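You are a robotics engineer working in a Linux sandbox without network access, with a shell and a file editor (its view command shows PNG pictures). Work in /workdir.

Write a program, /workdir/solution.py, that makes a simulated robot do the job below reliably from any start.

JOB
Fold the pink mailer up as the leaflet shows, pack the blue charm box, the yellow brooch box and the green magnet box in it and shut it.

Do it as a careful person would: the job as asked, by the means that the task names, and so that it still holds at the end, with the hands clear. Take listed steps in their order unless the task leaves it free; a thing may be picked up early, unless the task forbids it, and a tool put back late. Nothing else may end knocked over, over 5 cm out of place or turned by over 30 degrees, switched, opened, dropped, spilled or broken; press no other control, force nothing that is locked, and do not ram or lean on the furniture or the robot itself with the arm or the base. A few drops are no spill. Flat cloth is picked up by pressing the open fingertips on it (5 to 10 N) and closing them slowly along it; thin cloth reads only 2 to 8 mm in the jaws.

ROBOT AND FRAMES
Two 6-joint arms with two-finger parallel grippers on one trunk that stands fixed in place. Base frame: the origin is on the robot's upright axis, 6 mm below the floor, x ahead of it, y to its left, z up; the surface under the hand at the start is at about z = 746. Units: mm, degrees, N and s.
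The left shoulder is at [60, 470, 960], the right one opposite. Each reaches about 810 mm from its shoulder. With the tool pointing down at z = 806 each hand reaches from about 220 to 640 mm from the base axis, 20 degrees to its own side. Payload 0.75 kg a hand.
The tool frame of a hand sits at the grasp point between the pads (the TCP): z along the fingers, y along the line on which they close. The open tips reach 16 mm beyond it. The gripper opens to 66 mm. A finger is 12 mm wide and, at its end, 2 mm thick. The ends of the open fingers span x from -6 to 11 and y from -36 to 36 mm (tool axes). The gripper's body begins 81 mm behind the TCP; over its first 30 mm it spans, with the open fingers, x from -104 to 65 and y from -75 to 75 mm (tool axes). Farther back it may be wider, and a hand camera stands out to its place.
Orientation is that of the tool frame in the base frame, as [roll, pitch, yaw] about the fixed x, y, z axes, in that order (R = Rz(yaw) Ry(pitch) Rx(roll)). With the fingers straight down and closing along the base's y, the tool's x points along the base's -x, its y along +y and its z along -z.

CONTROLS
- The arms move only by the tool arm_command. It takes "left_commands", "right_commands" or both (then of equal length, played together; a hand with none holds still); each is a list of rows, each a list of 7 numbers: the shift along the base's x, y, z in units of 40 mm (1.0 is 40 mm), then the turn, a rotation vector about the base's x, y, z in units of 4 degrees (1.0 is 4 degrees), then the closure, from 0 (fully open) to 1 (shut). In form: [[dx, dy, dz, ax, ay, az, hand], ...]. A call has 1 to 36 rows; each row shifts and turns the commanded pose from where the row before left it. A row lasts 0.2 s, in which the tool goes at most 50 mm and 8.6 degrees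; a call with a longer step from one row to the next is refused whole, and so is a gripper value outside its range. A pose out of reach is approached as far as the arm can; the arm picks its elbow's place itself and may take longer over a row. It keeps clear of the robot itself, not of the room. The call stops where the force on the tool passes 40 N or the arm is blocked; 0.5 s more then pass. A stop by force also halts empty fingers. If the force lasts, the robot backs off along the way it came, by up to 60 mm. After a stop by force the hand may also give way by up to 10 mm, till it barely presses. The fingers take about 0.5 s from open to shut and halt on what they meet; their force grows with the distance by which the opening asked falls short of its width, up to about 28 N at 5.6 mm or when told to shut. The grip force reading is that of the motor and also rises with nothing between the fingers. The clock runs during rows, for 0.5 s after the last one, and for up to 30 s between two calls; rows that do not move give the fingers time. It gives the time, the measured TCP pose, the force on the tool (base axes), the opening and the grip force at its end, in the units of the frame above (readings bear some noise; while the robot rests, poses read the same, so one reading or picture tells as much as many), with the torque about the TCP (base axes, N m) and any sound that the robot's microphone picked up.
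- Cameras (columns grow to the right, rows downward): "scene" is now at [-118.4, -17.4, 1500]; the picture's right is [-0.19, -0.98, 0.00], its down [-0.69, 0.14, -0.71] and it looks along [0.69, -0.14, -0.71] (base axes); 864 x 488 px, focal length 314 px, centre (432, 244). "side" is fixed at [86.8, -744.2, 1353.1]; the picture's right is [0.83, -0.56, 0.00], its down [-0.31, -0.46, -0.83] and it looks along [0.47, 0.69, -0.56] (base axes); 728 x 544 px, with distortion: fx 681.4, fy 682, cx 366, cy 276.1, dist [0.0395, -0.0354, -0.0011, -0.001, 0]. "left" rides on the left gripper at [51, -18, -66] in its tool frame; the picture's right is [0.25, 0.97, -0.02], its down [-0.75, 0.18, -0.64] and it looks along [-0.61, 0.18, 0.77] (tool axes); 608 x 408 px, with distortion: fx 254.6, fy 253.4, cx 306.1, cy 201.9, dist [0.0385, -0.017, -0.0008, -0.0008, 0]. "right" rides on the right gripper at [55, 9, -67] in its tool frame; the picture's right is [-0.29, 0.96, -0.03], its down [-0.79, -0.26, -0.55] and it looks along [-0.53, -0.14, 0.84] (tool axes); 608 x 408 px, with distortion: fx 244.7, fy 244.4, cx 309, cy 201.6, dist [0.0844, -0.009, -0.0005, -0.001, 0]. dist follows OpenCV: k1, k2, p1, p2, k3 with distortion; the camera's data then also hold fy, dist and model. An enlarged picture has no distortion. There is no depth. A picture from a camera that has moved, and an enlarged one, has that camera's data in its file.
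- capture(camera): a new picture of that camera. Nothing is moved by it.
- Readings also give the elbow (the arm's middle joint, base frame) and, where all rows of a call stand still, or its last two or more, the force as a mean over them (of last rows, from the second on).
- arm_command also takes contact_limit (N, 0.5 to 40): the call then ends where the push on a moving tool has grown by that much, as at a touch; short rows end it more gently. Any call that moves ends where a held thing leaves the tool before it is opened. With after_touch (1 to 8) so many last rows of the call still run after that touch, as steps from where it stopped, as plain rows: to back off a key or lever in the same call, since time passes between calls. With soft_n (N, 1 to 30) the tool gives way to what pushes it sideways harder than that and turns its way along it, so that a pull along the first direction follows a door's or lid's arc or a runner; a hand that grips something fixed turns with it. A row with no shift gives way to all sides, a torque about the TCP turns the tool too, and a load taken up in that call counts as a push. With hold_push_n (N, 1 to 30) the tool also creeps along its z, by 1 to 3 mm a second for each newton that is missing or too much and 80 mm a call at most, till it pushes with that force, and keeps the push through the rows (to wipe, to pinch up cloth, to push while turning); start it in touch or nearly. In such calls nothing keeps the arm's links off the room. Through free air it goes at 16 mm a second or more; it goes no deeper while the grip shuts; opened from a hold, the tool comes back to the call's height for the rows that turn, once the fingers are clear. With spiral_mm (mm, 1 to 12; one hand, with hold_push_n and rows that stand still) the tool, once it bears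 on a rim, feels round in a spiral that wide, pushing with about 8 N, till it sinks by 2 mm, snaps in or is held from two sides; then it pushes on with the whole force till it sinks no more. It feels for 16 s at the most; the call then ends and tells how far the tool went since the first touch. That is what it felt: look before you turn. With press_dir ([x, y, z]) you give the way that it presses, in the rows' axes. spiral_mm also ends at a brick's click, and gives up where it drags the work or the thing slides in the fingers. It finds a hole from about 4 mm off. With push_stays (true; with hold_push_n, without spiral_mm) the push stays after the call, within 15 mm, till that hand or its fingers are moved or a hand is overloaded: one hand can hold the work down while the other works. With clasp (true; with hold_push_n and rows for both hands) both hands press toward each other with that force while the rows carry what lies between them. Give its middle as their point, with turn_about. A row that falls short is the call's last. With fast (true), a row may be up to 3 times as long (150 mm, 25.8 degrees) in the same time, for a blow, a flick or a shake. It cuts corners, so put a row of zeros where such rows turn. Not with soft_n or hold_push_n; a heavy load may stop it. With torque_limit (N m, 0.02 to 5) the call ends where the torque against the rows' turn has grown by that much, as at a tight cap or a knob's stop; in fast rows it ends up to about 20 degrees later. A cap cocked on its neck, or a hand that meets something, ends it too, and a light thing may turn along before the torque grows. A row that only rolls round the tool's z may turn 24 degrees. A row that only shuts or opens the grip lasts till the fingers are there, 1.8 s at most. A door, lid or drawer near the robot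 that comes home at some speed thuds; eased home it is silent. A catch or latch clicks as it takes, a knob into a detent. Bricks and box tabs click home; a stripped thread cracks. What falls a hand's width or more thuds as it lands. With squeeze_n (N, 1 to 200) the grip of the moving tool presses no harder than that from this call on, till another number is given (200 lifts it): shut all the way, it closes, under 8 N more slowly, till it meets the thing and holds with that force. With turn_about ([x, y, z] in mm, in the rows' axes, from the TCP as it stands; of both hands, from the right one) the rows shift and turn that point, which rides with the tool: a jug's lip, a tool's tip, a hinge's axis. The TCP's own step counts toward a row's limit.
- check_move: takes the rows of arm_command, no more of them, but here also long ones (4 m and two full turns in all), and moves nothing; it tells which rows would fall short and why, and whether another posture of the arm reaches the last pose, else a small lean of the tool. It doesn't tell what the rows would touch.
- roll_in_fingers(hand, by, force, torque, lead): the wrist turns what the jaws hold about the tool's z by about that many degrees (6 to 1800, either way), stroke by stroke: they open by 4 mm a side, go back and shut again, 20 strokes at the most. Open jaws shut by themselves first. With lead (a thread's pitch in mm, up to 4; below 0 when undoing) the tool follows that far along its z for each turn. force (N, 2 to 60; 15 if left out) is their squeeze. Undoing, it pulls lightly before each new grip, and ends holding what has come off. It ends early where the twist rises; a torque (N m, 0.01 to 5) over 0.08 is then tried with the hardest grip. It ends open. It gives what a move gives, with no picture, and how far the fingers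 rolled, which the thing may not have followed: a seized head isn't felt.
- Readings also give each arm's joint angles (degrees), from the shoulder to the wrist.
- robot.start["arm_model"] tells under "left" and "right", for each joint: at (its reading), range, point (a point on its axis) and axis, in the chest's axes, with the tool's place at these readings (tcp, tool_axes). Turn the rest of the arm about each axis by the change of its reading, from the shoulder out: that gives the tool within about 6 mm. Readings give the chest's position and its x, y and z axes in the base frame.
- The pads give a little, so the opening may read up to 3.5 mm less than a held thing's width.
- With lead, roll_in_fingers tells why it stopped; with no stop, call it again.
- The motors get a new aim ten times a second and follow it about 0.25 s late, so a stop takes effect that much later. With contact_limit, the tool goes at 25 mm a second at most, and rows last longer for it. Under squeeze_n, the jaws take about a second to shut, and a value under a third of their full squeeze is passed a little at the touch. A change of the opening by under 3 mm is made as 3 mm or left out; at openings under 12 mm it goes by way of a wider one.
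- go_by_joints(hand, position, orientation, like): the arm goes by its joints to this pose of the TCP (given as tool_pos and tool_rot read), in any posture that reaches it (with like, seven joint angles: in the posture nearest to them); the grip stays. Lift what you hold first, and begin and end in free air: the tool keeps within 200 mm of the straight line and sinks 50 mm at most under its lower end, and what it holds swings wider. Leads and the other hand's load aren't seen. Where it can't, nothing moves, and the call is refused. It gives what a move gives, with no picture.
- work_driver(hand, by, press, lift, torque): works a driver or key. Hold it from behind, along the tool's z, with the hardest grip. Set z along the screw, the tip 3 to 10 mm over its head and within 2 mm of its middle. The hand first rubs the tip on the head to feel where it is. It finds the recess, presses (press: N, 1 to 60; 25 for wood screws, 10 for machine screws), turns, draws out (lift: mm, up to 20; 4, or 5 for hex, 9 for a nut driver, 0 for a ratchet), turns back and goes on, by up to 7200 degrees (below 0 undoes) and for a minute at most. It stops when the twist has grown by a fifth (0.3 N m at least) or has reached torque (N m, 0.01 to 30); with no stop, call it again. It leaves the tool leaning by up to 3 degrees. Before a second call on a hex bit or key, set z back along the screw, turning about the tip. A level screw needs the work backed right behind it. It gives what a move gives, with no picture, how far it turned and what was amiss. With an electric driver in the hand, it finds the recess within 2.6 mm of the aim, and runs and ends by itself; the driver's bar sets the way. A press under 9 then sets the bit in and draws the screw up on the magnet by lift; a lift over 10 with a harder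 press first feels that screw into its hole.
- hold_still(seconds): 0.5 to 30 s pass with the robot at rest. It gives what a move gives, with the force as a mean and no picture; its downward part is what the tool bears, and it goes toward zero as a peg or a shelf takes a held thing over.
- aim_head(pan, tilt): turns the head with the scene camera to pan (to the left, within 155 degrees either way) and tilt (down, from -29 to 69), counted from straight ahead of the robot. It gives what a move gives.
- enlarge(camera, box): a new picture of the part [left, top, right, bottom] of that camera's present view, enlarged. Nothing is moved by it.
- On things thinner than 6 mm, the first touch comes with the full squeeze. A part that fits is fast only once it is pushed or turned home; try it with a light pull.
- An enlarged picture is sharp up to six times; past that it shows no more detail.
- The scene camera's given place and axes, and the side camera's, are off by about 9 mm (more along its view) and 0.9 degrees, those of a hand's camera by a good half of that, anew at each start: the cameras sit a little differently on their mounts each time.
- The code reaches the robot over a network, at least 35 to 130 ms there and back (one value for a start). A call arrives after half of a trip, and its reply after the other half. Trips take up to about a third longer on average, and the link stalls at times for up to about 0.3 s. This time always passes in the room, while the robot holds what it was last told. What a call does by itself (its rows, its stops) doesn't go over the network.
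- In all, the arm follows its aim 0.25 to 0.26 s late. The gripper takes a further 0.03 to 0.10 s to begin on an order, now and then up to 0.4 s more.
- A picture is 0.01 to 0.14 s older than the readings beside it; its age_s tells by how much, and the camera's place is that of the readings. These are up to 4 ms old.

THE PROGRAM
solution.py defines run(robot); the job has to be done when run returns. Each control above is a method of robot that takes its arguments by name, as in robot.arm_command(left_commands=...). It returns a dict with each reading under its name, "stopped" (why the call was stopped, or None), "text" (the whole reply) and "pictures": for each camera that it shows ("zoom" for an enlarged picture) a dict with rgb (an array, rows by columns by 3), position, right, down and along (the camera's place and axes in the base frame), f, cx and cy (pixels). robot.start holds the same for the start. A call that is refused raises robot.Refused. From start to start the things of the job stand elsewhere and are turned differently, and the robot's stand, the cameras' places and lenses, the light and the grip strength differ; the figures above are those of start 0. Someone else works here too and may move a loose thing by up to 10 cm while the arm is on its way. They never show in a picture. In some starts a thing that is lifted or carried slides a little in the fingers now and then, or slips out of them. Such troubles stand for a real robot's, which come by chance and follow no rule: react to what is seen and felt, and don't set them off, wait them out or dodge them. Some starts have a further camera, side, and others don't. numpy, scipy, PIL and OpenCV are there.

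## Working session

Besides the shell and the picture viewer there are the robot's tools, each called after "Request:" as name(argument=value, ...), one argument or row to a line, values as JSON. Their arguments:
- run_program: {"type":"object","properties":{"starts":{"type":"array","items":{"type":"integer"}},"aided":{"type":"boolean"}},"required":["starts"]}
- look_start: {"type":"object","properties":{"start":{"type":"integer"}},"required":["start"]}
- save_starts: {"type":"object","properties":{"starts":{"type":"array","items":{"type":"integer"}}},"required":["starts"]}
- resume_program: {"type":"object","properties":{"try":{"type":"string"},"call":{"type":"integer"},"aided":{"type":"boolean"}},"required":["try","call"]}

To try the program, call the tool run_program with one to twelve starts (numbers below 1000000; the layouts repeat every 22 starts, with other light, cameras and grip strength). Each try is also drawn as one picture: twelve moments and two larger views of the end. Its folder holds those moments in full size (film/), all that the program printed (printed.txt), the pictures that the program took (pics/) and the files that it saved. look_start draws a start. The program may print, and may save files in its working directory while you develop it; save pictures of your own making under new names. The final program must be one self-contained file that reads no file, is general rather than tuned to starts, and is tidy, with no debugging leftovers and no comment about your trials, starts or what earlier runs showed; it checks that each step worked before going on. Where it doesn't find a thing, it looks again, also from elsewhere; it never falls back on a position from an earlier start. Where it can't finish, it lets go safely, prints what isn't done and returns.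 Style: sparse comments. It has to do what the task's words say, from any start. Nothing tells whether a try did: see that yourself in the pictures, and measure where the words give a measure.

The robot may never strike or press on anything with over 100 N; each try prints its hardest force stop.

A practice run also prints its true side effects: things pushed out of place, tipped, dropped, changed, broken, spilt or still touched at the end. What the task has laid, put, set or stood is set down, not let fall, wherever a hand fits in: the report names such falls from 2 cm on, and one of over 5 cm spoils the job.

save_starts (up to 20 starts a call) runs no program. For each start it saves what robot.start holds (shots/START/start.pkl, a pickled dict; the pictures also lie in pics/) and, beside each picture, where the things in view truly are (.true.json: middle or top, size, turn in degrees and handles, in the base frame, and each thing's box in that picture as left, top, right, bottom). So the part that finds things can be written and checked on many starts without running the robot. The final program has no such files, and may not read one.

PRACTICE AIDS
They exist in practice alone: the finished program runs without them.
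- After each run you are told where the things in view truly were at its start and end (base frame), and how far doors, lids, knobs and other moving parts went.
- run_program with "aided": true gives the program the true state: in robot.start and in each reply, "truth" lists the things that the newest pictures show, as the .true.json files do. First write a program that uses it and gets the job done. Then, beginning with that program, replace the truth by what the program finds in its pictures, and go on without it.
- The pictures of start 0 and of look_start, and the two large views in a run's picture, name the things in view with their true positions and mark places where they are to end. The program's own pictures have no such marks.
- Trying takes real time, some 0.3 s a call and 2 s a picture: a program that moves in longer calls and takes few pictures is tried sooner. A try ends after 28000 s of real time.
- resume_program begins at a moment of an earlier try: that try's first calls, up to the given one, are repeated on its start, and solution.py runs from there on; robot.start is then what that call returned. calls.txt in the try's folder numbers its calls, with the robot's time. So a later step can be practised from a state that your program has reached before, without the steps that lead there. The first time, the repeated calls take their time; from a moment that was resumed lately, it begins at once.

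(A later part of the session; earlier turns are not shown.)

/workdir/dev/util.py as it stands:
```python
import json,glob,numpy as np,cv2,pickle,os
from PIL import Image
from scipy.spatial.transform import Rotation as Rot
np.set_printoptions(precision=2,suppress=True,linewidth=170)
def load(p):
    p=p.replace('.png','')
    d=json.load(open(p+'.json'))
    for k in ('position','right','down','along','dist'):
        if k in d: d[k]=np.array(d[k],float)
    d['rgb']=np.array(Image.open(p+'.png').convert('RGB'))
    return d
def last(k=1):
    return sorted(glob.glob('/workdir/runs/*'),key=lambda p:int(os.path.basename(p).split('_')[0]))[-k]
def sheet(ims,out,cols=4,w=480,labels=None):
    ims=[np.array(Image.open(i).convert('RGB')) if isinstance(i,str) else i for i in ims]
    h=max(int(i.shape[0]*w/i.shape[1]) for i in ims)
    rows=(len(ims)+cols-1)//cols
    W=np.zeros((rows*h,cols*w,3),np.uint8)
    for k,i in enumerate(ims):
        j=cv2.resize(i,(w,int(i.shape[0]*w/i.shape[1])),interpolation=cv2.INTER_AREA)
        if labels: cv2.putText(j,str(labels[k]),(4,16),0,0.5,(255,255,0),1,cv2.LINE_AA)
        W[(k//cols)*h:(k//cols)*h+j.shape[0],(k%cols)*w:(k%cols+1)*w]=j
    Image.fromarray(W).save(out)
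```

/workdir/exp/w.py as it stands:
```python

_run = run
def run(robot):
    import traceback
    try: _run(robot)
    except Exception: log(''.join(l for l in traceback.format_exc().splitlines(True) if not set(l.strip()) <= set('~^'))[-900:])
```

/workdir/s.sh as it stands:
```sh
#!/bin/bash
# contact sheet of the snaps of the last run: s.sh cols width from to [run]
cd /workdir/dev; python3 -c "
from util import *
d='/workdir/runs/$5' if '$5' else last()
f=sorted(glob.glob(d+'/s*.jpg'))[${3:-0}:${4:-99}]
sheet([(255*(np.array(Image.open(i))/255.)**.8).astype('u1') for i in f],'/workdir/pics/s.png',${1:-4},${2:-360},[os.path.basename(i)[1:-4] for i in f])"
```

```bash
cd /workdir; cat runs/075_start35/log.txt | sed -E 's/ (lid|tuck|[LR]w)=-?[0-9]+//g' | cut -c1-120 | head -34; ./s.sh 4 300 -11 -3
```

```text
   plan r 42@-92 42@-92 42@-92 10@-165 31@123 23@129 19@-110
956s met (417,-219) y-167 Lo=2 Lt=10 Li=34 t 0 w 2.5 [-8  3  3]
958s there (417,-212) y-167 Lo=11 Lt=14 Li=47 t 5 w 2.5 [ 9  0 -3]
962s there (416,-204) y-168 Lo=58 Lt=10 Li=49 t 2 w 2.5 [-6 -8  1]
963s there (416,-204) y-168 Lo=70 Lt=10 Li=47 t 1 w 2.5 [-5 -7  1]
968s set (416,-204) y-168 Lo=70 Lt=10 Li=47 t 1 w 2.5 [-5 -7  1]
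972s back (415,-216) y-166 Lo=43 Lt=2 Li=27 t 1 w 2.5 [-7  0  0]
974s end (415,-215) y-167 Lo=37 Li=26 t 0 w 26.0 [-1  1 -6]
  c352 978s/1657 (416,-215) y-167 Lo=40 Li=22
   plan r 55@-77 52@-77 39@-77 15@-77 6@103 6@103 5@103 3@103
988s roll (412,-206) y-166 Lo=57 Lt=2 Li=28 t 0 w 65.5 [10 -2 -5]
991s roll (410,-205) y-167 Lo=83 Lt=6 Li=37 t 0 w 65.8 [ 9 -1 -3]
994s roll (410,-205) y-167 Lt=14 Li=58 t 0 w 65.5 [-2 -3 -1]
996s roll (411,-205) y-168 Lt=11 Li=114 t 0 w 62.5 [-8 -4  2]
998s roll (413,-211) y-168 Lt=9 Li=134 t 0 w 44.8 [-9 -5  3]
   ! 33 ['stopped in row 6 (right hand): the held thing left the tool; the commanded pose is now the measured one']
   stop [-1.8, 2.0, -0.4] [2.0, 2.0, 0.4]
1003s roll (412,-214) y-167 Lt=25 Li=133 t 0 w 24.5 [2 2 0]
1005s roll (412,-217) y-167 Lt=49 Li=125 t 0 w 12.0 [ 7  4 -2]
1006s pinched (412,-216) y-167 Lt=56 Li=123 t 0 w 8.2 [ 4  2 -3]
1008s pushed (412,-216) y-167 Lt=60 Li=120 t 0 w 9.2 [-2  0 11]
1010s pushed (411,-217) y-167 Lt=60 Li=119 t 0 w 9.2 [ 1  0 14]
1012s pushed (411,-217) y-167 Lt=61 Li=119 t 0 w 9.0 [ 4  2 21]
1016s end (425,-224) y-167 Lo=87 Lt=38 Li=106 t 31 w 40.5 [ 1  0 -6]
Traceback (most recent call last):
  File "solution.py", line 2014, in run
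    try: _run(robot)
  File "solution.py", line 2009, in run
    st = j.next_step(); j.do(*st.actions); j.peek('end'); j.observe(st.result)
  File "solution.py", line 1973, in observe
    super().observe(result)
  File "solution.py", line 1670, in observe
    raise Trouble("the mailer cannot be made out")
<run_path>.Trouble: the mailer cannot be made out
```

```bash
cd /workdir && wc -l src/*.py exp/*.py && cat b.sh l.sh s.sh && ls runs* 2>/dev/null | tail -5; ls
```

```text
   325 src/a_arm.py
   328 src/b_vis.py
    95 src/c_box.py
   196 src/d_plan.py
    76 src/dbg.py
   143 src/e_see.py
   366 src/f_fold.py
   153 src/g_pack.py
   270 src/h_job.py
    28 src/kin0.py
    16 src/vis0.py
    35 exp/cal.py
     3 exp/e.py
     5 exp/e1.py
    14 exp/e2.py
    57 exp/e3.py
    21 exp/e4.py
    24 exp/e5.py
    27 exp/e6.py
    15 exp/e7.py
    37 exp/e8.py
    52 exp/h.py
    25 exp/t2.py
     6 exp/w.py
  2317 total
#!/bin/bash
cd /workdir; cat src/[a-z]_*.py src/dbg.py "$@" exp/w.py > solution.py; python3 -m py_compile solution.py
#!/bin/bash
cd /workdir/runs; n=${2:-$(ls | cut -d_ -f1 | sort -n | tail -1)}; for d in ${n}_start${1:-*}; do echo "== $d"; cat $d/log.txt | grep -v '^cal .* 9 \|^M0\|^  File\|^    [a-z]*[:. ]\|^tint\|^   hold\|^   drag' | awk '/^> /{l=substr($0,3); gsub(/the /,"",l); next} /^  c[0-9]/{sub(/^ /,l); l=""} {print}' | python3 -c "
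import sys,re
old={};pos=None
for l in sys.stdin:
    l=l.rstrip(); m=re.match(r'(.*) (c\d+) (\d+)s/\d+ \((\S+),(\S+)\) y(\S+)(.*)',l)
    if m:
        new={k:int(v) for k,v in re.findall(r' (\w+)=(-?\d+)',m[7])}; p=[int(x) for x in m.group(4,5,6)]
        l=m[1].replace('right ','R').replace('left ','L')+' '+m[2]
        if not pos or max(abs(a-b) for a,b in zip(p,pos))>2: pos=p; l+=' %d,%d,%d'%tuple(p)
        l+=''.join(f' {k}={v}' for k,v in new.items() if abs(v-old.get(k,0))>5)+re.sub(r' \w+=-?\d+| ERR \[[^4-9]*\.\d* [^4-9]*\.\d* *\]','',m[7]); old=new
    print(l[:170])
"; done
#!/bin/bash
# contact sheet of the snaps of the last run: s.sh cols width from to [run]
cd /workdir/dev; python3 -c "
from util import *
d='/workdir/runs/$5' if '$5' else last()
f=sorted(glob.glob(d+'/s*.jpg'))[${3:-0}:${4:-99}]
sheet([(255*(np.array(Image.open(i))/255.)**.8).astype('u1') for i in f],'/workdir/pics/s.png',${1:-4},${2:-360},[os.path.basename(i)[1:-4] for i in f])"
071_start35
072_start22
073_start22
074_start22
075_start35
__pycache__
b.sh
dev
exp
l.sh
pics
r.sh
runs
s.sh
shots
solution.py
src
start0
watchdog.txt
```

```bash
cd /workdir && cat src/f_fold.py
```

```text
# ---------------------------------------------------------------- handling card

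def tilt_of(R):
    return np.degrees(np.arccos(np.clip(-R[..., 2, 2], -1, 1)))


def shifted(key, by, **changes):
    return key._replace(p=key.p + by, push=np.zeros(3), **changes)


def backed(key, distance, **changes):
    return shifted(key, -distance * key.R[..., 2], **changes)


def leaning(closing, pointing, leans):
    """Hand orientations that close along one axis, each both ways round, and what their lean costs."""
    R = about(closing, leans) @ np.column_stack([np.cross(closing, pointing), closing, pointing])
    return np.concatenate([R, R @ rz(180)]), np.tile(leans, 2) ** 2 / 300


def between(rows, step=12):
    """Fills in rows of numbers so that none changes by more than a step."""
    rows = np.array(rows, float).reshape(len(rows), -1)
    parts = [np.linspace(a, b, int(np.abs(b - a).max() / step) + 2)[1:] for a, b in zip(rows, rows[1:])]
    return np.concatenate([rows[:1]] + parts)


def sprung(rest, bent):
    """The angle to which a crease springs back."""
    return 0.6 * bent if bent > rest else min(rest, bent + max(12, 0.4 * (rest - bent)))


def side_panels(s):
    return [f"{SIDES[s]} {part}" for part in ("outer wall", "wall top", "inner wall")]


class Folder(Bench):
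    def shapes(self, names, rows):
        return [self.mailer.bent(dict(zip(names, row))) for row in between(rows)]

    def hold(self, s):
        """The left hand pins side s to the table, by its flat strip or by its finished wall."""
        m, arm = self.mailer, self.left
        if m[f"{SIDES[s]} outer wall"] > 45:
            spots, u, height, gap, force = [(89, 0)], -22, 66.5, 50, 16
        else:
            spots, u, height, gap, force = [(v, t) for v in (180, 190, 200, 208) for t in range(-36, 37, 6)], 0, BOARD, OPEN, 22
        R = np.concatenate([fan(rz(t) @ m.place[1] @ X) for _, t in spots])
        v, t = np.repeat(spots, len(R) // len(spots), axis=0).T
        cost = (v - v[0]) / 4 + np.abs(t) / 10 + 1e3 * (v + 33 * cs(np.abs(t))[1] > 216) + np.abs(tilt_of(R) - 45) / 5
        key = Key(apply(m.place, np.c_[0 * v + u, s * v, height + 5.2 * np.abs(R[:, 2, 0])]), R, gap, m, -force * Z, cost)
        keys = [shifted(key, 45 * Z), shifted(key, 10 * Z), shifted(key, 0 * Z), key]
        ways = list(map((yield from self.choose(arm, keys)), keys))
        self.approach(arm, ways[0])
        arm.move(ways[1:2], 50, True)
        arm.move([ways[2], ways[3]._replace(push=-11 * Z)], 25)
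        felt = np.linalg.norm(arm.reply["left_force"])
        arm.move([ways[3]._replace(push=-np.clip(11 * 29 / felt, 11, force) * Z)], 25)
        self.held = s
        n = np.cross(arm.pose[1][:, 1], Z); log('   hold', felt, np.degrees(arm.pose[1][2, 1]), (vec(*arm.reply['left_moment']) - np.cross(arm.pose[1] @ TIP / 1000, arm.reply['left_force'])) @ n, np.int_(arm.reply['left_force']), arm.pose[0] - ways[3].p)

    def approach(self, arm, way):
        self.travel(arm, way)

    def rest(self, arm):
        """Takes a hand out of the way and out of the view."""
        p = vec(330, -480 * arm.side, 250)
        if np.linalg.norm(arm.aim[0] - p) > 70:
            roll = np.clip(arm.goal[5], -120, 120) - arm.inverse(p, DOWN)[5]
            self.travel(arm, Way(p, DOWN @ rz(arm.side * roll)))

    def stand_back(self, above):
        """Turns the right hand's camera on the mailer, from the side or from above."""
        arm, middle = self.right, self.mailer.place[0] + 50 * Z
        sight = unit(vec(0, 0.05, -1) if above else vec(-0.1, 0.66, -0.75))
        R = ry(-bearing(sight[0], -sight[2])) @ rz(90) @ ry(10 - bearing(sight[1], -sight[2])) @ DOWN
        p = middle - (220 if above else 300) * sight
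        if np.linalg.norm(arm.aim[0] - p) > 30 or arm.gap < OPEN:
            self.travel(arm, Way(p, R, OPEN))

    def let_go(self):
        if self.held:
            self.held = None
            self.left.shift(50 * Z)
            self.rest(self.left)

    def blocked(self, shape, shifts):
        """How badly the mailer would run into other things when shifted by each of these."""
        low = shape.cloud()[::5]
        room = self.clutter.room(low[low[:, 2] < 30] + shifts[:, None])
        return (np.clip(1 - room / 12, 0, None) ** 2).sum(-1)

    def track(self, goal, swing):
        """The mailer's shapes on its way over the table, round the other things."""
        p, Q = self.mailer.place
        detours = np.mgrid[-120:121:10, -160:161:10, 0:1].reshape(3, -1).T
        shapes, detour = [self.mailer], np.zeros(3)
        for t in np.linspace(0, 1, 4 + int(abs(swing) / 12))[1:]:
            shape = self.mailer.moved((p + (goal - p) * t, rz(swing * t) @ Q))
            cost = self.blocked(shape, detours) + ((detours - detour) ** 2 + detours ** 2).sum(1) / 4000
            detour = detours[cost.argmin()] * (t < 1)
            shapes.append(shape.moved((shape.place[0] + detour, shape.place[1])))
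        return shapes

    def drag(self, goal, swing):
        """Slides the flat blank with both fingertips pressed on one of its small panels."""
        arm, (R, cost) = self.right, leaning(X, -Z, np.arange(-40, 41, 5))
        spots = [(0, -126, 0), (0, -192, 2), (178, -106, 8), (0, 126, 4), (178, 106, 12)]
        u, v, extra = np.repeat(spots, len(R), axis=0).T
        R, cost = np.tile(R, (len(spots), 1, 1)), np.tile(cost, len(spots)) * 4 + extra
        tips = np.c_[u, v, BOARD + 5.2 * np.abs(R[:, 2, 0])]
        shapes = self.track(goal, swing)
        leads = rz(np.linspace(0, np.clip(swing / 2, -20, 20), len(shapes)))  # the card turns less than the hand
        keys = [Key(apply(m.place, tips), lead @ m.place[1] @ R, OPEN, m, -14 * Z, cost) for m, lead in zip(shapes, leads)]
        keys = [shifted(keys[0], z * Z) for z in (45, 10, 0)] + keys + [shifted(keys[-1], z * Z) for z in (0, 45)]
        ways = list(map((yield from self.choose(arm, keys)), keys))
        self.approach(arm, ways[0])
        arm.move(ways[1:2], 50, True)
        arm.move([ways[2], ways[2]._replace(push=-7 * Z)], 25)
        higher = np.clip(arm.pose[0] - ways[2].p, -3, 3) * Z
        pulls = 4.5 * unit(np.gradient([way.p for way in ways[3:-2]], axis=0))
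        arm.move([Way(way.p + higher, way.R, OPEN, way.push + pull) for way, pull in zip(ways[3:], pulls)], 35)
        log('   drag', np.degrees(arm.pose[1][2, 1]), arm.reply['right_force'], arm.pose[0] - ways[-3].p, apply(invert(self.mailer.place), ways[2].p))
        self.mailer = keys[-1].mailer
        arm.move([Way(*arm.pose), Way(arm.pose[0] + 45 * Z, arm.pose[1])], 50, True)

    def slide(self, goal, swing):
        """Takes the mailer by its front wall and slides it over the table."""
        R, cost = leaning(X, -Z, np.arange(-45, 46, 5))
        spots = np.repeat([(-56.5, v, 44) for v in (-45, 45)], len(R), axis=0)
        keys = [Key(apply(m.place, spots), m.place[1] @ np.r_[R, R], BOARD, m, cost=np.r_[cost, cost])
                for m in self.track(goal, swing)]
        yield from self.stroke([backed(keys[0], d, gap=34) for d in (60, 40, 0)], keys, keys[-1:], 0.5, True)

    def prise(self, name, edge, angle, spans=(OPEN,)):
        """Pinches the flat card between an edge and a fingertip pressed on it, and rocks a panel up by that edge.

        A first, narrower pinch only feels for the edge, so that the second one can reach well over a slit.
        """
        m, arm, panel = self.mailer, self.right, PANELS[name]
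        out, axis = m.place[1] @ panel.out, m.place[1] @ panel.axis
        R, cost = leaning(out, -Z, np.arange(-30, 31, 3))
        edge = m.at(name, *edge, 0) * [1, 1, 0]

        def key(finger, x, z, tilt, force=0, gap=OPEN):
            T = about(axis, tilt)
            p = edge + out * x + z * Z - finger * T @ out * (gap + 1) / 2
            return Key(p, T @ R, gap, m.bent({name: max(tilt, m[name])}), -force * Z, 20 * cost)

        def tip(finger):
            p, Q = arm.pose
            p = p + finger * Q[:, 1] * np.sign(Q[:, 1] @ out) * (arm.width + 1) / 2 - edge
            return p @ out, p[2]

        def go(speed, *keys, free=False):
            arm.move(map(pick, keys), speed, free)
            if VERB > 2 and speed < 5: log('     ', vec(*tip(1)), vec(*tip(-1)), arm.width, arm.reply['right_finger_force'], arm.reply['right_force'], 'wall', self.robot.T.get(name, {}).get('now'))

        pick = yield from self.choose(arm, [key(1, 4, 45, -7), key(1, 4, 0, -7), backed(key(-1, -63, 5, angle), 25)]
                                      + [key(-1, -63, 3, tilt, 12) for tilt in np.linspace(angle, 0, 4)])
        self.approach(arm, pick(key(1, 4, 45, -7, 0, spans[0])))
        beside, slack, table = 3.5, 12, None
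        for span in spans:
            go(40, key(1, beside, 20, -7, 0, span), free=True)
            for beside in beside + vec(0, 1.5, 4, 7):
                go(25, key(1, beside, 13, -7, 0, span), key(1, beside, 9, -7, 0, span), free=True)
                if table is None:
                    go(20, key(1, beside, 3, -7, 0, span), key(1, beside, 3, -7, 8, span))
                    table = tip(1)[1]
                else:
                    go(20, key(1, beside, table + 1, -7, 0, span))
                go(20, key(1, beside, table, -7, 8, span))
                landed, table = tip(1)
                go(20, key(1, beside, table, -3, 8, span), key(-1, beside - span - 1, table + BOARD, 2, 11, span))
                x, card = tip(-1)
                if card > table + 1.3:
                    break
                table = None
            else:
                raise Trouble(f"the edge of the {name} cannot be felt")
            level = np.degrees((table + 0.9 - card) / span)
            for _ in range(4):
                go(20, key(-1, x, card, level, 8, span), key(-1, x, card, level, 12, span))
                if abs(low := table + 0.8 - tip(1)[1]) < 0.5:
                    break
                level += np.degrees(low / span)
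            arm.squeeze = 10 if span < OPEN else 18
            arm.grip(span - slack)
            if VERB > 1 or 1: log('      gripped', table, landed, vec(*tip(1)), x, vec(*tip(-1)), arm.reply['right_finger_force'], arm.reply['right_force'])
            if span < OPEN:
                beside, slack = beside + tip(1)[0] + 1.5 - landed, 10
                arm.grip(arm.width + 3)
                arm.shift(12 * Z)
        rocking = [key(-1, x, card, level + tilt, 12 + tilt / 10, arm.width)._replace(gap=arm.gap)
                   for tilt in np.linspace(3, angle, 7)]
        go(5, *rocking)
        log('      rocked', arm.width, arm.reply['right_finger_force'], np.int_(arm.reply['right_force']), self.robot.T.get(name, {}).get('now'))
        arm.squeeze = 200
        loose = key(-1, x, card, level + angle)
        go(40, loose, backed(loose, 25))

    def follow(self, ways, speed, tag):
        for i in range(0, len(ways), CHUNK):
            self.right.move(ways[i:i + CHUNK], speed)
            self.peek(tag)

    def stroke(self, coming, there, back, dwell, grip=False, slow=0):
        """Comes up to the card, leads it there (the last keys slowly), lets the crease set and leads it back."""
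        arm = self.right
        leaving = [backed(back[-1], distance, gap=26 if grip else back[-1].gap) for distance in (0, 45)]
        pick = yield from self.choose(arm, coming + there + back + leaving)
        self.approach(arm, pick(coming[0]))
        arm.move([pick(coming[1])], 50, True)
        arm.move(map(pick, coming[2:]), 35)
        if grip:
            arm.grip(0)
        self.peek("met")
        self.follow(list(map(pick, there[:len(there) - slow])), 60, "there")
        if slow:
            self.follow(list(map(pick, there[-slow:])), 2.5, "slow")
        self.robot.hold_still(seconds=dwell)
        self.peek("set")
        self.follow(list(map(pick, back)), 60, "back")
        self.mailer = back[-1].mailer
        arm.move(map(pick, leaving), 60)

    def bend(self, name, spot, pointing, leans, names, there, back, dwell=8, scoop=0, push=None):
        """Takes a panel by its faces and leads it there and back. A low one is first scooped up to an angle."""
        m, panel = self.mailer, PANELS[name]
        R, cost = leaning(Z, pointing, leans)
        edge = m.at(name, *vec(*spot, 0) + (panel.length - (vec(*spot, 0) - panel.origin) @ panel.out) * panel.out)
        low = scoop and m[name] < scoop and edge[2] < 90
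        gap = 40 if low else 34

        def key(shape):
            return Key(shape.at(name, *spot, 0), shape.frame(name)[1] @ R, BOARD, shape, cost=cost)

        keys = list(map(key, self.shapes(names, [[scoop if low and n == name else m[n] for n in names]] + there)))
        first = keys[0]
        coming = [backed(first, distance, gap=gap) for distance in (60, 40, 0)]
        if low:
            out, under = m.place[1] @ panel.out, min(edge[2], 20)
            raised = shifted(first, first.mailer.normal(name) * (gap - BOARD) / 2, gap=gap)
            outside = edge + 9 * out + (2.5 - under + 5.2 * np.abs(first.R[:, 2, :1])) * Z
            beside = shifted(raised, outside - first.p, mailer=m)
            coming = [shifted(beside, 35 * Z), shifted(beside, 10 * Z), beside,
                      shifted(beside, -(9 + under) * out), raised, first]
        if push:
            keys = [k._replace(push=-np.interp(k.mailer[names[0]], *push) * Z) for k in keys]
        back = list(map(key, self.shapes(names, there[-1:] + back)))
        yield from self.stroke(coming, keys, back, dwell, True, 2 * bool(push))

    def raise_front_wall(self, v):
        return self.bend("front wall", (-101, v), X, np.arange(-40, 41, 5), ["front wall"], [[128]], [[80]], 3, 70)

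    def press_front_wall(self, v, most):
        """Folds the raised wall so far over that it springs back to upright."""
        name = "front wall"
        R = self.mailer.place[1] @ np.concatenate([
            about(X, lean) @ ry(-tilt) @ rz(np.arange(0, 360, 30)) @ DOWN
            for lean in range(-30, 31, 15) for tilt in range(10, 61, 10)])

        def key(shape, clear=0):
            n = shape.normal(name)
            p = shape.at(name, -109, v, -BOARD / 2 - clear) - (np.abs(n @ R) @ vec(5.2, 2, 0))[:, None] * n
            return Key(p, R, 0, shape, -np.interp(shape[name], [125, 150], [0, 9]) * Z)

        yield from self.stroke([key(self.mailer, clear) for clear in (30, 12, 0)],
                               list(map(key, self.shapes([name], [self.mailer[name], most - 9, most]))),
                               [key(shape, 4) for shape in self.shapes([name], [most - 6, 86])], 7, slow=2)

    def fold_back_wall(self, most):
        """Leads the back wall by the lid, which is bent back out of the way by it."""
        names = ["back wall", "lid", "right lid wing"]
        rows = [(10, 14, 45), (45, 16, 45), (80, 12, 10), (102, 6, 0), (112, -20, 0), (140, -70, 0), (most, 68 - most, 0)]
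        return self.bend(names[2], (182, -106), Y, np.arange(-40, 41, 5), names,
                         [row for row in rows if row[0] > self.mailer[names[0]]], [(125, -70, -5), (96, -50, -8)],
                         7, 45, ([85, 102, 150], [2, 8, 10]))

    def fold_ear(self, s, end, most):
        names = [f"{ENDS[end]} wall", f"{SIDES[s]} {ENDS[end]} ear"]
        ear = self.mailer[names[1]]
        return self.bend(names[1], (98 * end, 124 * s), -end * X, s * end * np.arange(-30, 86, 5), names,
                         [(90, min(most, ear + 20)), (90, most)], [(92, sprung(ear, most))], 8 if most > 90 else 3)

    def raise_side(self, s):
        names = side_panels(s)
        return self.bend(names[2], (0, 198 * s), -s * Y, np.arange(-40, 41, 5), names,
                         [(max(20, self.mailer[names[0]]), 8, 42), (84, 9, 36)], [(50, 2, 22)], 4, 50)

    def roll_side(self, s):
        """One finger tips the inner wall over the ears; both then pinch it and draw its tabs down into the slots."""
        m, arm = self.mailer, self.right
        names, out, clicks = side_panels(s), s * m.place[1] @ Y, arm.clicks
        R, cost = leaning(out, -Z, np.arange(-30, 31, 5))

        def key(outer, top, inner, along, tilt):
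            shape, T = m.bent(dict(zip(names, (outer, top, inner)))), about(np.cross(Z, out), tilt)
            tip = shape.at(names[2], 0, s * (163.2 + along), -BOARD / 2)
            gap = min(OPEN, (m.at("bottom", 0, s * 95, 0) - tip) @ out + 2 * max(0, tilt + 3))
            return Key(tip + T @ out * gap / 2, T @ R, gap, shape, cost=3 * cost)

        rows = np.array([(47, 0, 22, 32, 55), (90, 4, 24, 32, 45), (90, 30, 30, 34, 28), (90, 60, 36, 41, 10),
                         (90, 95, 45, 50, -6), (90, 85, 75, 43, -6), (90, 70, 110, 42, -3)])
        now, totals = [m[n] for n in names], rows[:, :3].sum(1)
        first = now + [np.interp(sum(now), totals, column) for column in rows[:, 3:].T]
        keys = [key(*row) for row in between([first, *rows[totals > np.clip(sum(now), 100, 240)]], 10)]
        keys = [shifted(keys[0], d * (out if sum(now) < 150 else Z)) for d in (40, 18)] + keys
        leaving = [backed(keys[-1], d, gap=40) for d in (0, 50)]
        pick = yield from self.choose(arm, keys + leaving)
        self.travel(arm, pick(keys[0]))
        arm.move([pick(keys[1])], 50, True)
        self.follow(list(map(pick, keys[2:3] + keys[3:-8])), 40, "roll")
        self.follow(list(map(pick, keys[3:][-8:])), 20, "roll")
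        arm.grip(0)
        self.peek("pinched")
        pinch = keys[-1]._replace(gap=0)
        if arm.width > 13:  # the tabs have caught on the floor
            arm.move([pick(key(90, 70, 110, 42, 8)._replace(p=pinch.p, gap=0)), pick(pinch)])
        for arm.squeeze, down, push in ((6, 2, 6), (9, 5, 13), (12, 8, 20)):
            if arm.clicks < clicks + 2:
                arm.move([pick(pinch._replace(p=pinch.p - down * Z, push=-push * Z))], 10)
                self.peek("pushed")
        if arm.clicks >= clicks + 2:
            self.locked.add(s)
        arm.squeeze, self.mailer = 200, pinch.mailer
        arm.move([Way(*arm.pose, 40), pick(leaving[-1])], 60)

    def fold_wing(self, s, most):
        """Towards the end of this stroke the hand presses the flap back."""
        names, flap = [f"{SIDES[s]} lid wing", "tuck flap"], self.mailer["tuck flap"]
        rows = [(angle, flap if angle < 125 else -55) for angle in (min(most, 124), min(most, 126), most)]
        return self.bend(names[0], (192, 120 * s), -X, s * np.arange(15, 61, 5), names,
                         rows, rows[1::-1] + [(sprung(self.mailer[names[0]], most), flap)])

    def fold_flap(self, s, most):
        return self.bend("tuck flap", (268, 30 * s), -X, s * np.arange(0, 61, 5), ["tuck flap"], [[most]], [[most * 0.6]])

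    def shut(self):
        """One finger pushes the lid over while the other steers its flap behind the front wall."""
        m, arm = self.mailer, self.right
        ahead = -m.place[1] @ X
        R, cost = leaning(ahead, -Z, np.arange(-40, 41, 5))

        def key(lid, flap, tilt, gap):
            shape, T = m.bent({"lid": lid, "tuck flap": flap}), about(np.cross(ahead, Z), tilt)
            tip = shape.at("lid", np.interp(lid, [-35, 0, 25], [218, 205, 180]), 0, -BOARD / 2)
            return Key(tip + T @ ahead * (gap + 2) / 2, T @ R, gap, shape, cost=cost)

        flap, lid = m["tuck flap"], np.clip(m["lid"], 30, 56)
        tipping, tucking = ([key(*row) for row in between(rows)] for rows in (
            [(m["lid"], flap, 40, 0), (lid, flap, 102 - lid, 0), (lid, flap, 102 - lid, OPEN),
             (lid, flap, 66 - lid, OPEN), (lid, 118, 46 - lid, 46)],
            [(lid + 3, 124, 43 - lid, 41), (60, 124, -14, 41), (72, 118, -12, 43), (74, 110, -6, 52), (77, 100, 16, 54), (90, 90, 8, 52)]))
        keys = [shifted(tipping[0], -d * m.normal("lid") + d * Z / 2) for d in (30, 14)] + tipping + tucking
        away = shifted(keys[-1], 60 * Z)
        pick = yield from self.choose(arm, keys + [away])
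        self.travel(arm, pick(keys[0]))
        arm.move([pick(keys[1])], 50, True)
        self.follow(list(map(pick, tipping)), 40, "tip")
        self.follow(list(map(pick, tucking)), 40, "tuck")
        arm.move([pick(keys[-1]._replace(push=-9 * Z))])
        self.robot.hold_still(seconds=10)
        self.mailer = away.mailer
        arm.move([pick(away)], 40)
```

```bash
cd /workdir && cat src/h_job.py
```

```text
# ---------------------------------------------------------------- the job

# Where the arms reach the mailer best in each stage, and which side of it the left hand holds.
Stage = namedtuple("Stage", "name x y heading side")
FRONT = Stage("front wall", 410, -240, -8, 1)
BACK = Stage("back wall", 390, -235, -12, 1)
FLANKS = {-1: Stage("right side", 410, -240, -5, 1), 1: Stage("left side", 405, -160, 192, -1)}
LID = Stage("lid's flaps", 400, -155, 192, -1)
PACKING = Stage("packing", 400, -155, 192, None)
ARRANGING = Stage("arranging", 400, -155, 192, -1)
SHUTTING = Stage("shutting", 400, -155, 192, -1)
Step = namedtuple("Step", "stage name actions result")


def widened(points, margin):
    return (points[:, None] + margin * np.array([X, -X, Y, -Y])).reshape(-1, 3)


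class Job(Packer):
    def __init__(self, robot):
        super().__init__(robot)
        self.head = Head(robot)
        self.tries, self.stage, self.packed = Counter(), None, False

    def prepare(self):
        for arm in (self.left, self.right):
            arm.park()
        self.head.face(vec(400, -150, 0))
        self.mailer = self.before = Mailer(self.head.find_blank(True))
        pink = pinkness(self.head.wide.rgb)
        card = np.median(sample(pink, self.head.wide.project(self.mailer.cloud())[None]))
        self.tint = (max(0, np.median(pink[robot_mask(self.head.wide.rgb, 3, 3) == 0])), card)
        log('tint', *self.tint)
        self.map_table()
        self.calibrate(self.right)
        self.settle(FRONT)
        self.calibrate(self.left)

    def calibrate(self, arm):
        calibrate_arm(arm, self.mailer.place, survey(arm, self.mailer.place))
        if arm is self.left:
            arm.park()
        self.observe()

    def observe(self, result=None):
        """Looks at the mailer with the head and the right hand, and updates its place and shape."""
        self.stand_back(self.stage in (PACKING, ARRANGING))
        fixed = {}
        for s in self.locked:
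            fixed |= dict(zip(side_panels(s), (90, 80, 100)))
            fixed |= {name: 90 for end in ENDS.values() for name in (f"{end} wall", f"{SIDES[s]} {end} ear")}
        before, result = self.before.moved(self.mailer.place).bent(fixed), result or {}
        balls = self.arms_in_view()
        for margin in (35, 150):
            points = widened(np.r_[before.corners(), before.bent(result).corners()], margin)
            sights = [Sight(view, self.tint, balls) for view in (self.head.zoom(points), hand_zoom(self.right, points))]
            self.debug = (sights, before, result, fixed, balls)
            shape = fit_shape(sights, before, result, fixed)
            if sights[0].agreement(shape) > 0.7 and sights[0].view.inside(sights[0].view.project(shape.corners())).mean() > 0.9:
                self.mailer = self.before = shape
                if self.stage in (PACKING, ARRANGING):
                    self.find_boxes()
                return
        raise Trouble("the mailer cannot be made out")

    def scan(self, y):
        """An enlarged view of the table round this y, which also renews the clutter map there."""
        view = self.head.zoom([(x, y + side, 0) for x in (200, 680) for side in (-270, 270)])
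        self.clutter.look(view, self.mailer)
        return view

    def map_table(self):
        for y in (-420, 130):
            self.scan(y)

    def box_views(self):
        yield hand_zoom(self.right, apply(self.mailer.place, [(u, v, 20) for u in (-70, 70) for v in (-110, 110)]))
        yield self.scan(130)
        yield hand_view(self.right)
        for y in (-300, -100, 100, 300):
            yield self.head.zoom([(x, y + side, 0) for x in (200, 580) for side in (-150, 150)])
        self.let_go()
        self.travel(self.left, Way(vec(330, 130, 260), DOWN, OPEN))
        yield hand_view(self.left)

    def find_boxes(self):
        if not self.held:
            self.rest(self.left)
        self.items = {}
        for view in self.box_views():
            self.items |= {name: item for name, hue in HUES.items() if name not in self.items and (item := find_box(view, hue))}
            if len(self.items) == len(HUES):
                log('   boxes', *[np.int_(np.r_[apply(invert(self.mailer.place), i.place[0])[:2], wrap(rotvec(i.place[1])[2] - self.mailer.heading, 180), i.size[1]]) for _, i in sorted(self.items.items())])
                return
        raise Trouble(f"the {' and the '.join(set(HUES) - set(self.items))} cannot be found")

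    def arms_in_view(self):
        return [ball for arm in (self.left, self.right) for ball in zip(*arm_balls(arm, arm.joints, arm.width)[:2])]

    def approach(self, arm, way):
        """Travels up to the mailer and checks that it is still there."""
        self.travel(arm, way)
        if not self.held:
            sight = Sight(self.head.zoom(widened(self.mailer.corners(), 70)), self.tint, self.arms_in_view())
            moved = sight.locate(self.mailer)
            if sight.agreement(moved) > sight.agreement(self.mailer) + 0.15:
                self.mailer = moved
                raise Moved("the mailer has moved")

    def folding_steps(self):
        """What is still to be folded, in order."""
        m = self.mailer

        def flat(name, *edge):
            return m.at(name, *edge, 0)[2] < 9

        def more(name, first):
            return first + 4 * min(2, self.tries[name])

        spots = (-30, 30, 60)
        if flat("front wall", -119.5, 0):
            yield Step(FRONT, "prise the front wall", [self.prise("front wall", (-116.5, v), 40, (48, OPEN)) for v in (-100, 100)], {"front wall": 16})
        if m["front wall"] < 55:
            yield Step(FRONT, "raise the front wall", map(self.raise_front_wall, spots), {"front wall": 70})
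        if m["front wall"] < 85:
            name = "crease the front wall"
            yield Step(FRONT, name, [self.press_front_wall(v, more(name, 149)) for v in spots], {"front wall": 91, "left front ear": -22, "right front ear": -22})
        if flat("right lid wing", 182, -136.2):
            yield Step(BACK, "prise the lid", [self.prise("right lid wing", (182, -136.2), 36)], {"right lid wing": 15})
        if m["back wall"] < 85:
            name = "fold the back wall"
            yield Step(BACK, name, [self.fold_back_wall(min(164, more(name, 159)))], {"back wall": 91, "lid": -42, "right lid wing": 5, "left back ear": -28, "right back ear": -28})
        for s, stage in FLANKS.items():
            outer, _, inner = names = side_panels(s)
            if s in self.locked:
                continue
            if flat(inner, 0, 224.3 * s):
                yield Step(stage, f"prise the {inner}", [self.prise(inner, (0, 224.3 * s), 40)], {inner: 16})
            for end in ENDS:
                ear = f"{SIDES[s]} {ENDS[end]} ear"
                name = f"fold the {ear}"
                if not 84 < m[ear] < 97:
                    angles = [77] if m[ear] > 90 else [a for a in (more(name, 152), 80, 60, 40) if a > m[ear] + 40]
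                    yield Step(stage, name, [self.fold_ear(s, end, angle) for angle in angles], {ear: 90})
            if m[outer] < 33:
                yield Step(stage, f"raise the {outer}", [self.raise_side(s)], dict(zip(names, (47, 0, 22))))
            yield Step(stage, f"roll the {inner} in", [self.roll_side(s)], dict(zip(names, (90, 80, 100))))
        for s, side in SIDES.items():
            wing = f"{side} lid wing"
            name = f"fold the {wing}"
            if not 84 < m[wing] < 100:
                yield Step(LID, name, [self.fold_wing(s, 79 if m[wing] > 90 else more(name, 155))], {wing: 90, "tuck flap": -12})
        if m["tuck flap"] < 45:
            yield Step(LID, "fold the tuck flap", [self.fold_flap(s, a) for a in (120, 105) for s in SIDES], {"tuck flap": 70})

    def packing_steps(self):
        """The outer two boxes go in first, far enough apart for the fingers that bring the third."""
        if self.packed:
            return
        if len(self.items) < len(HUES):
            yield Step(PACKING, "look for the boxes", [], {})
        local = {name: apply(invert(self.mailer.place), item.corners()) for name, item in self.items.items()}
        inside = sorted((n for n in local if (np.abs(local[n].mean(0)[:2]) < (50, 85)).all()), key=lambda n: local[n][:, 1].mean())
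        width = np.median([item.size[1] for item in self.items.values()])
        pitch = width + (7 if len(inside) < 3 else 1)
        sides = [[], [np.sign(local[n][:, 1].mean()) for n in inside], [-1, 1], [-1, 0, 1]][len(inside)]
        for name, s in zip(inside, sides):
            u, v, _ = local[name].T
            astray = (s * v).min() < width / 2 + 2.5 if len(inside) < 3 else np.abs(v).max() > EDGE or u.min() < -46
            if astray and self.tries[step := f"set the {name} right, with {len(inside)} packed"] < 2:
                yield Step(ARRANGING, step, [self.nudge(name, self.slot(s * pitch))], {})
        s = 1 if not inside else -sum(sides)
        goal, shove = self.slot(28 * s), s * (pitch - 28)
        waiting = sorted(set(local) - set(inside), key=lambda n: np.linalg.norm(self.items[n].place[0] - self.right.shoulder))
        for name in waiting:
            if next(self.carry(self.right, name, goal, shove)).cost < (TOO_DEAR if self.tries[f"hand the {name} over"] else 130):
                yield Step(PACKING, f"pack the {name}", [self.carry(self.right, name, goal, shove)], {})
        for name in waiting:
            yield Step(PACKING, f"hand the {name} over", self.relays(name), {})
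        self.packed = True

    def next_step(self):
        for steps in (self.folding_steps(), self.packing_steps())[bool(self.items):]:
            for step in steps:
                return step
        if self.mailer["lid"] < 87:
            return Step(SHUTTING, "shut the lid", [self.shut()], {"lid": 91, "tuck flap": 88})

    def price_at(self, place, stage, limit=TOO_DEAR):
        """The price of the most cramped of a stage's remaining steps, were the mailer at that place."""
        twin, worst, priced = copy(self), 0, set()
        twin.left, twin.mailer = copy(self.left), self.mailer.moved(place)
        if stage.side and (self.held != stage.side or place is not self.mailer.place):
            worst, twin.left.goal, twin.left.gap = next(twin.hold(stage.side))
        while worst < limit and (step := twin.next_step()) and step.stage is stage and step.name not in priced:
            priced.add(step.name)
            worst = max(worst, self.cheapest(step.actions)[1].cost)
            twin.mailer = twin.mailer.bent(step.result)
        return worst

    def best_place(self, stage):
        """A free place on the table where the arms have room for a stage."""
        best = (self.price_at(self.mailer.place, stage) - 30, self.mailer.place)
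        home, shifts = vec(stage.x, stage.y, 0), np.mgrid[-100:61:10, -150:121:15, 0:1].reshape(3, -1).T
        options, costs = [], []
        for swing in range(-30, 31, 6) if best[0] > AMPLE else ():
            options.extend(shifts + swing * Z)
            costs.extend(20 * self.blocked(self.mailer.moved((home, rz(stage.heading + swing))), shifts))
        if options:
            scaled = np.array(options) / [30, 60, 12]
            ranks = costs + 6 * (scaled ** 2).sum(1)
            for _ in range(14):
                i = ranks.argmin()
                place = (home + options[i] * [1, 1, 0], rz(stage.heading + options[i][2]))
                cost = costs[i] + self.price_at(place, stage, min(TOO_DEAR, best[0] - costs[i]))
                if cost < best[0]:
                    best = (cost, place)
                if best[0] < AMPLE:
                    break
                ranks += 30 * np.exp(-((scaled - scaled[i]) ** 2).sum(1))
        log('  place', stage.name, best[0], best[1][0], bearing(*best[1][1][1::-1, 0]))
        return best[1]

    def settle(self, stage):
        """Brings the mailer to a good place for a stage."""
        if self.held and self.held != stage.side:
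            self.let_go()
            self.observe()
        for _ in range(4 * (stage is not PACKING)):
            p, Q = self.best_place(stage)
            swing = rotvec(Q @ self.mailer.place[1].T)[2]
            if np.linalg.norm(p - self.mailer.place[0]) < 6 and abs(swing) < 3:
                break
            if self.held:
                self.let_go()
                self.observe()
            shove = self.slide if self.mailer["front wall"] > 75 else self.drag
            self.do(*(shove(p, a) for a in (swing, swing - 360 * np.sign(swing)) if abs(a) < 240))
            self.observe()
        self.stage = stage

    def recover(self):
        for arm in (self.right, self.left):
            arm.squeeze, arm.loaded = 200, None
        self.right.grip(min(OPEN, self.right.width + 14))
        self.right.shift(-40 * self.right.aim[1][:, 2])
        self.stage = None

    def work(self):
        while step := self.next_step():
            if self.tries[step.name] > 2:
                raise Trouble(f"could not {step.name}")
            log('>', step.name)
            try:
                if self.stage is not step.stage:
                    self.settle(step.stage)
                elif self.held != step.stage.side:
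                    self.do(self.hold(step.stage.side))
                    self.observe()
                else:
                    self.do(*step.actions) if step.actions else None
                    self.observe(step.result)
                    self.tries[step.name] += 1
            except Trouble as trouble:
                log('TROUBLE', trouble)
                self.tries[step.name] += 1
                self.recover()
                self.observe(step.result)
```

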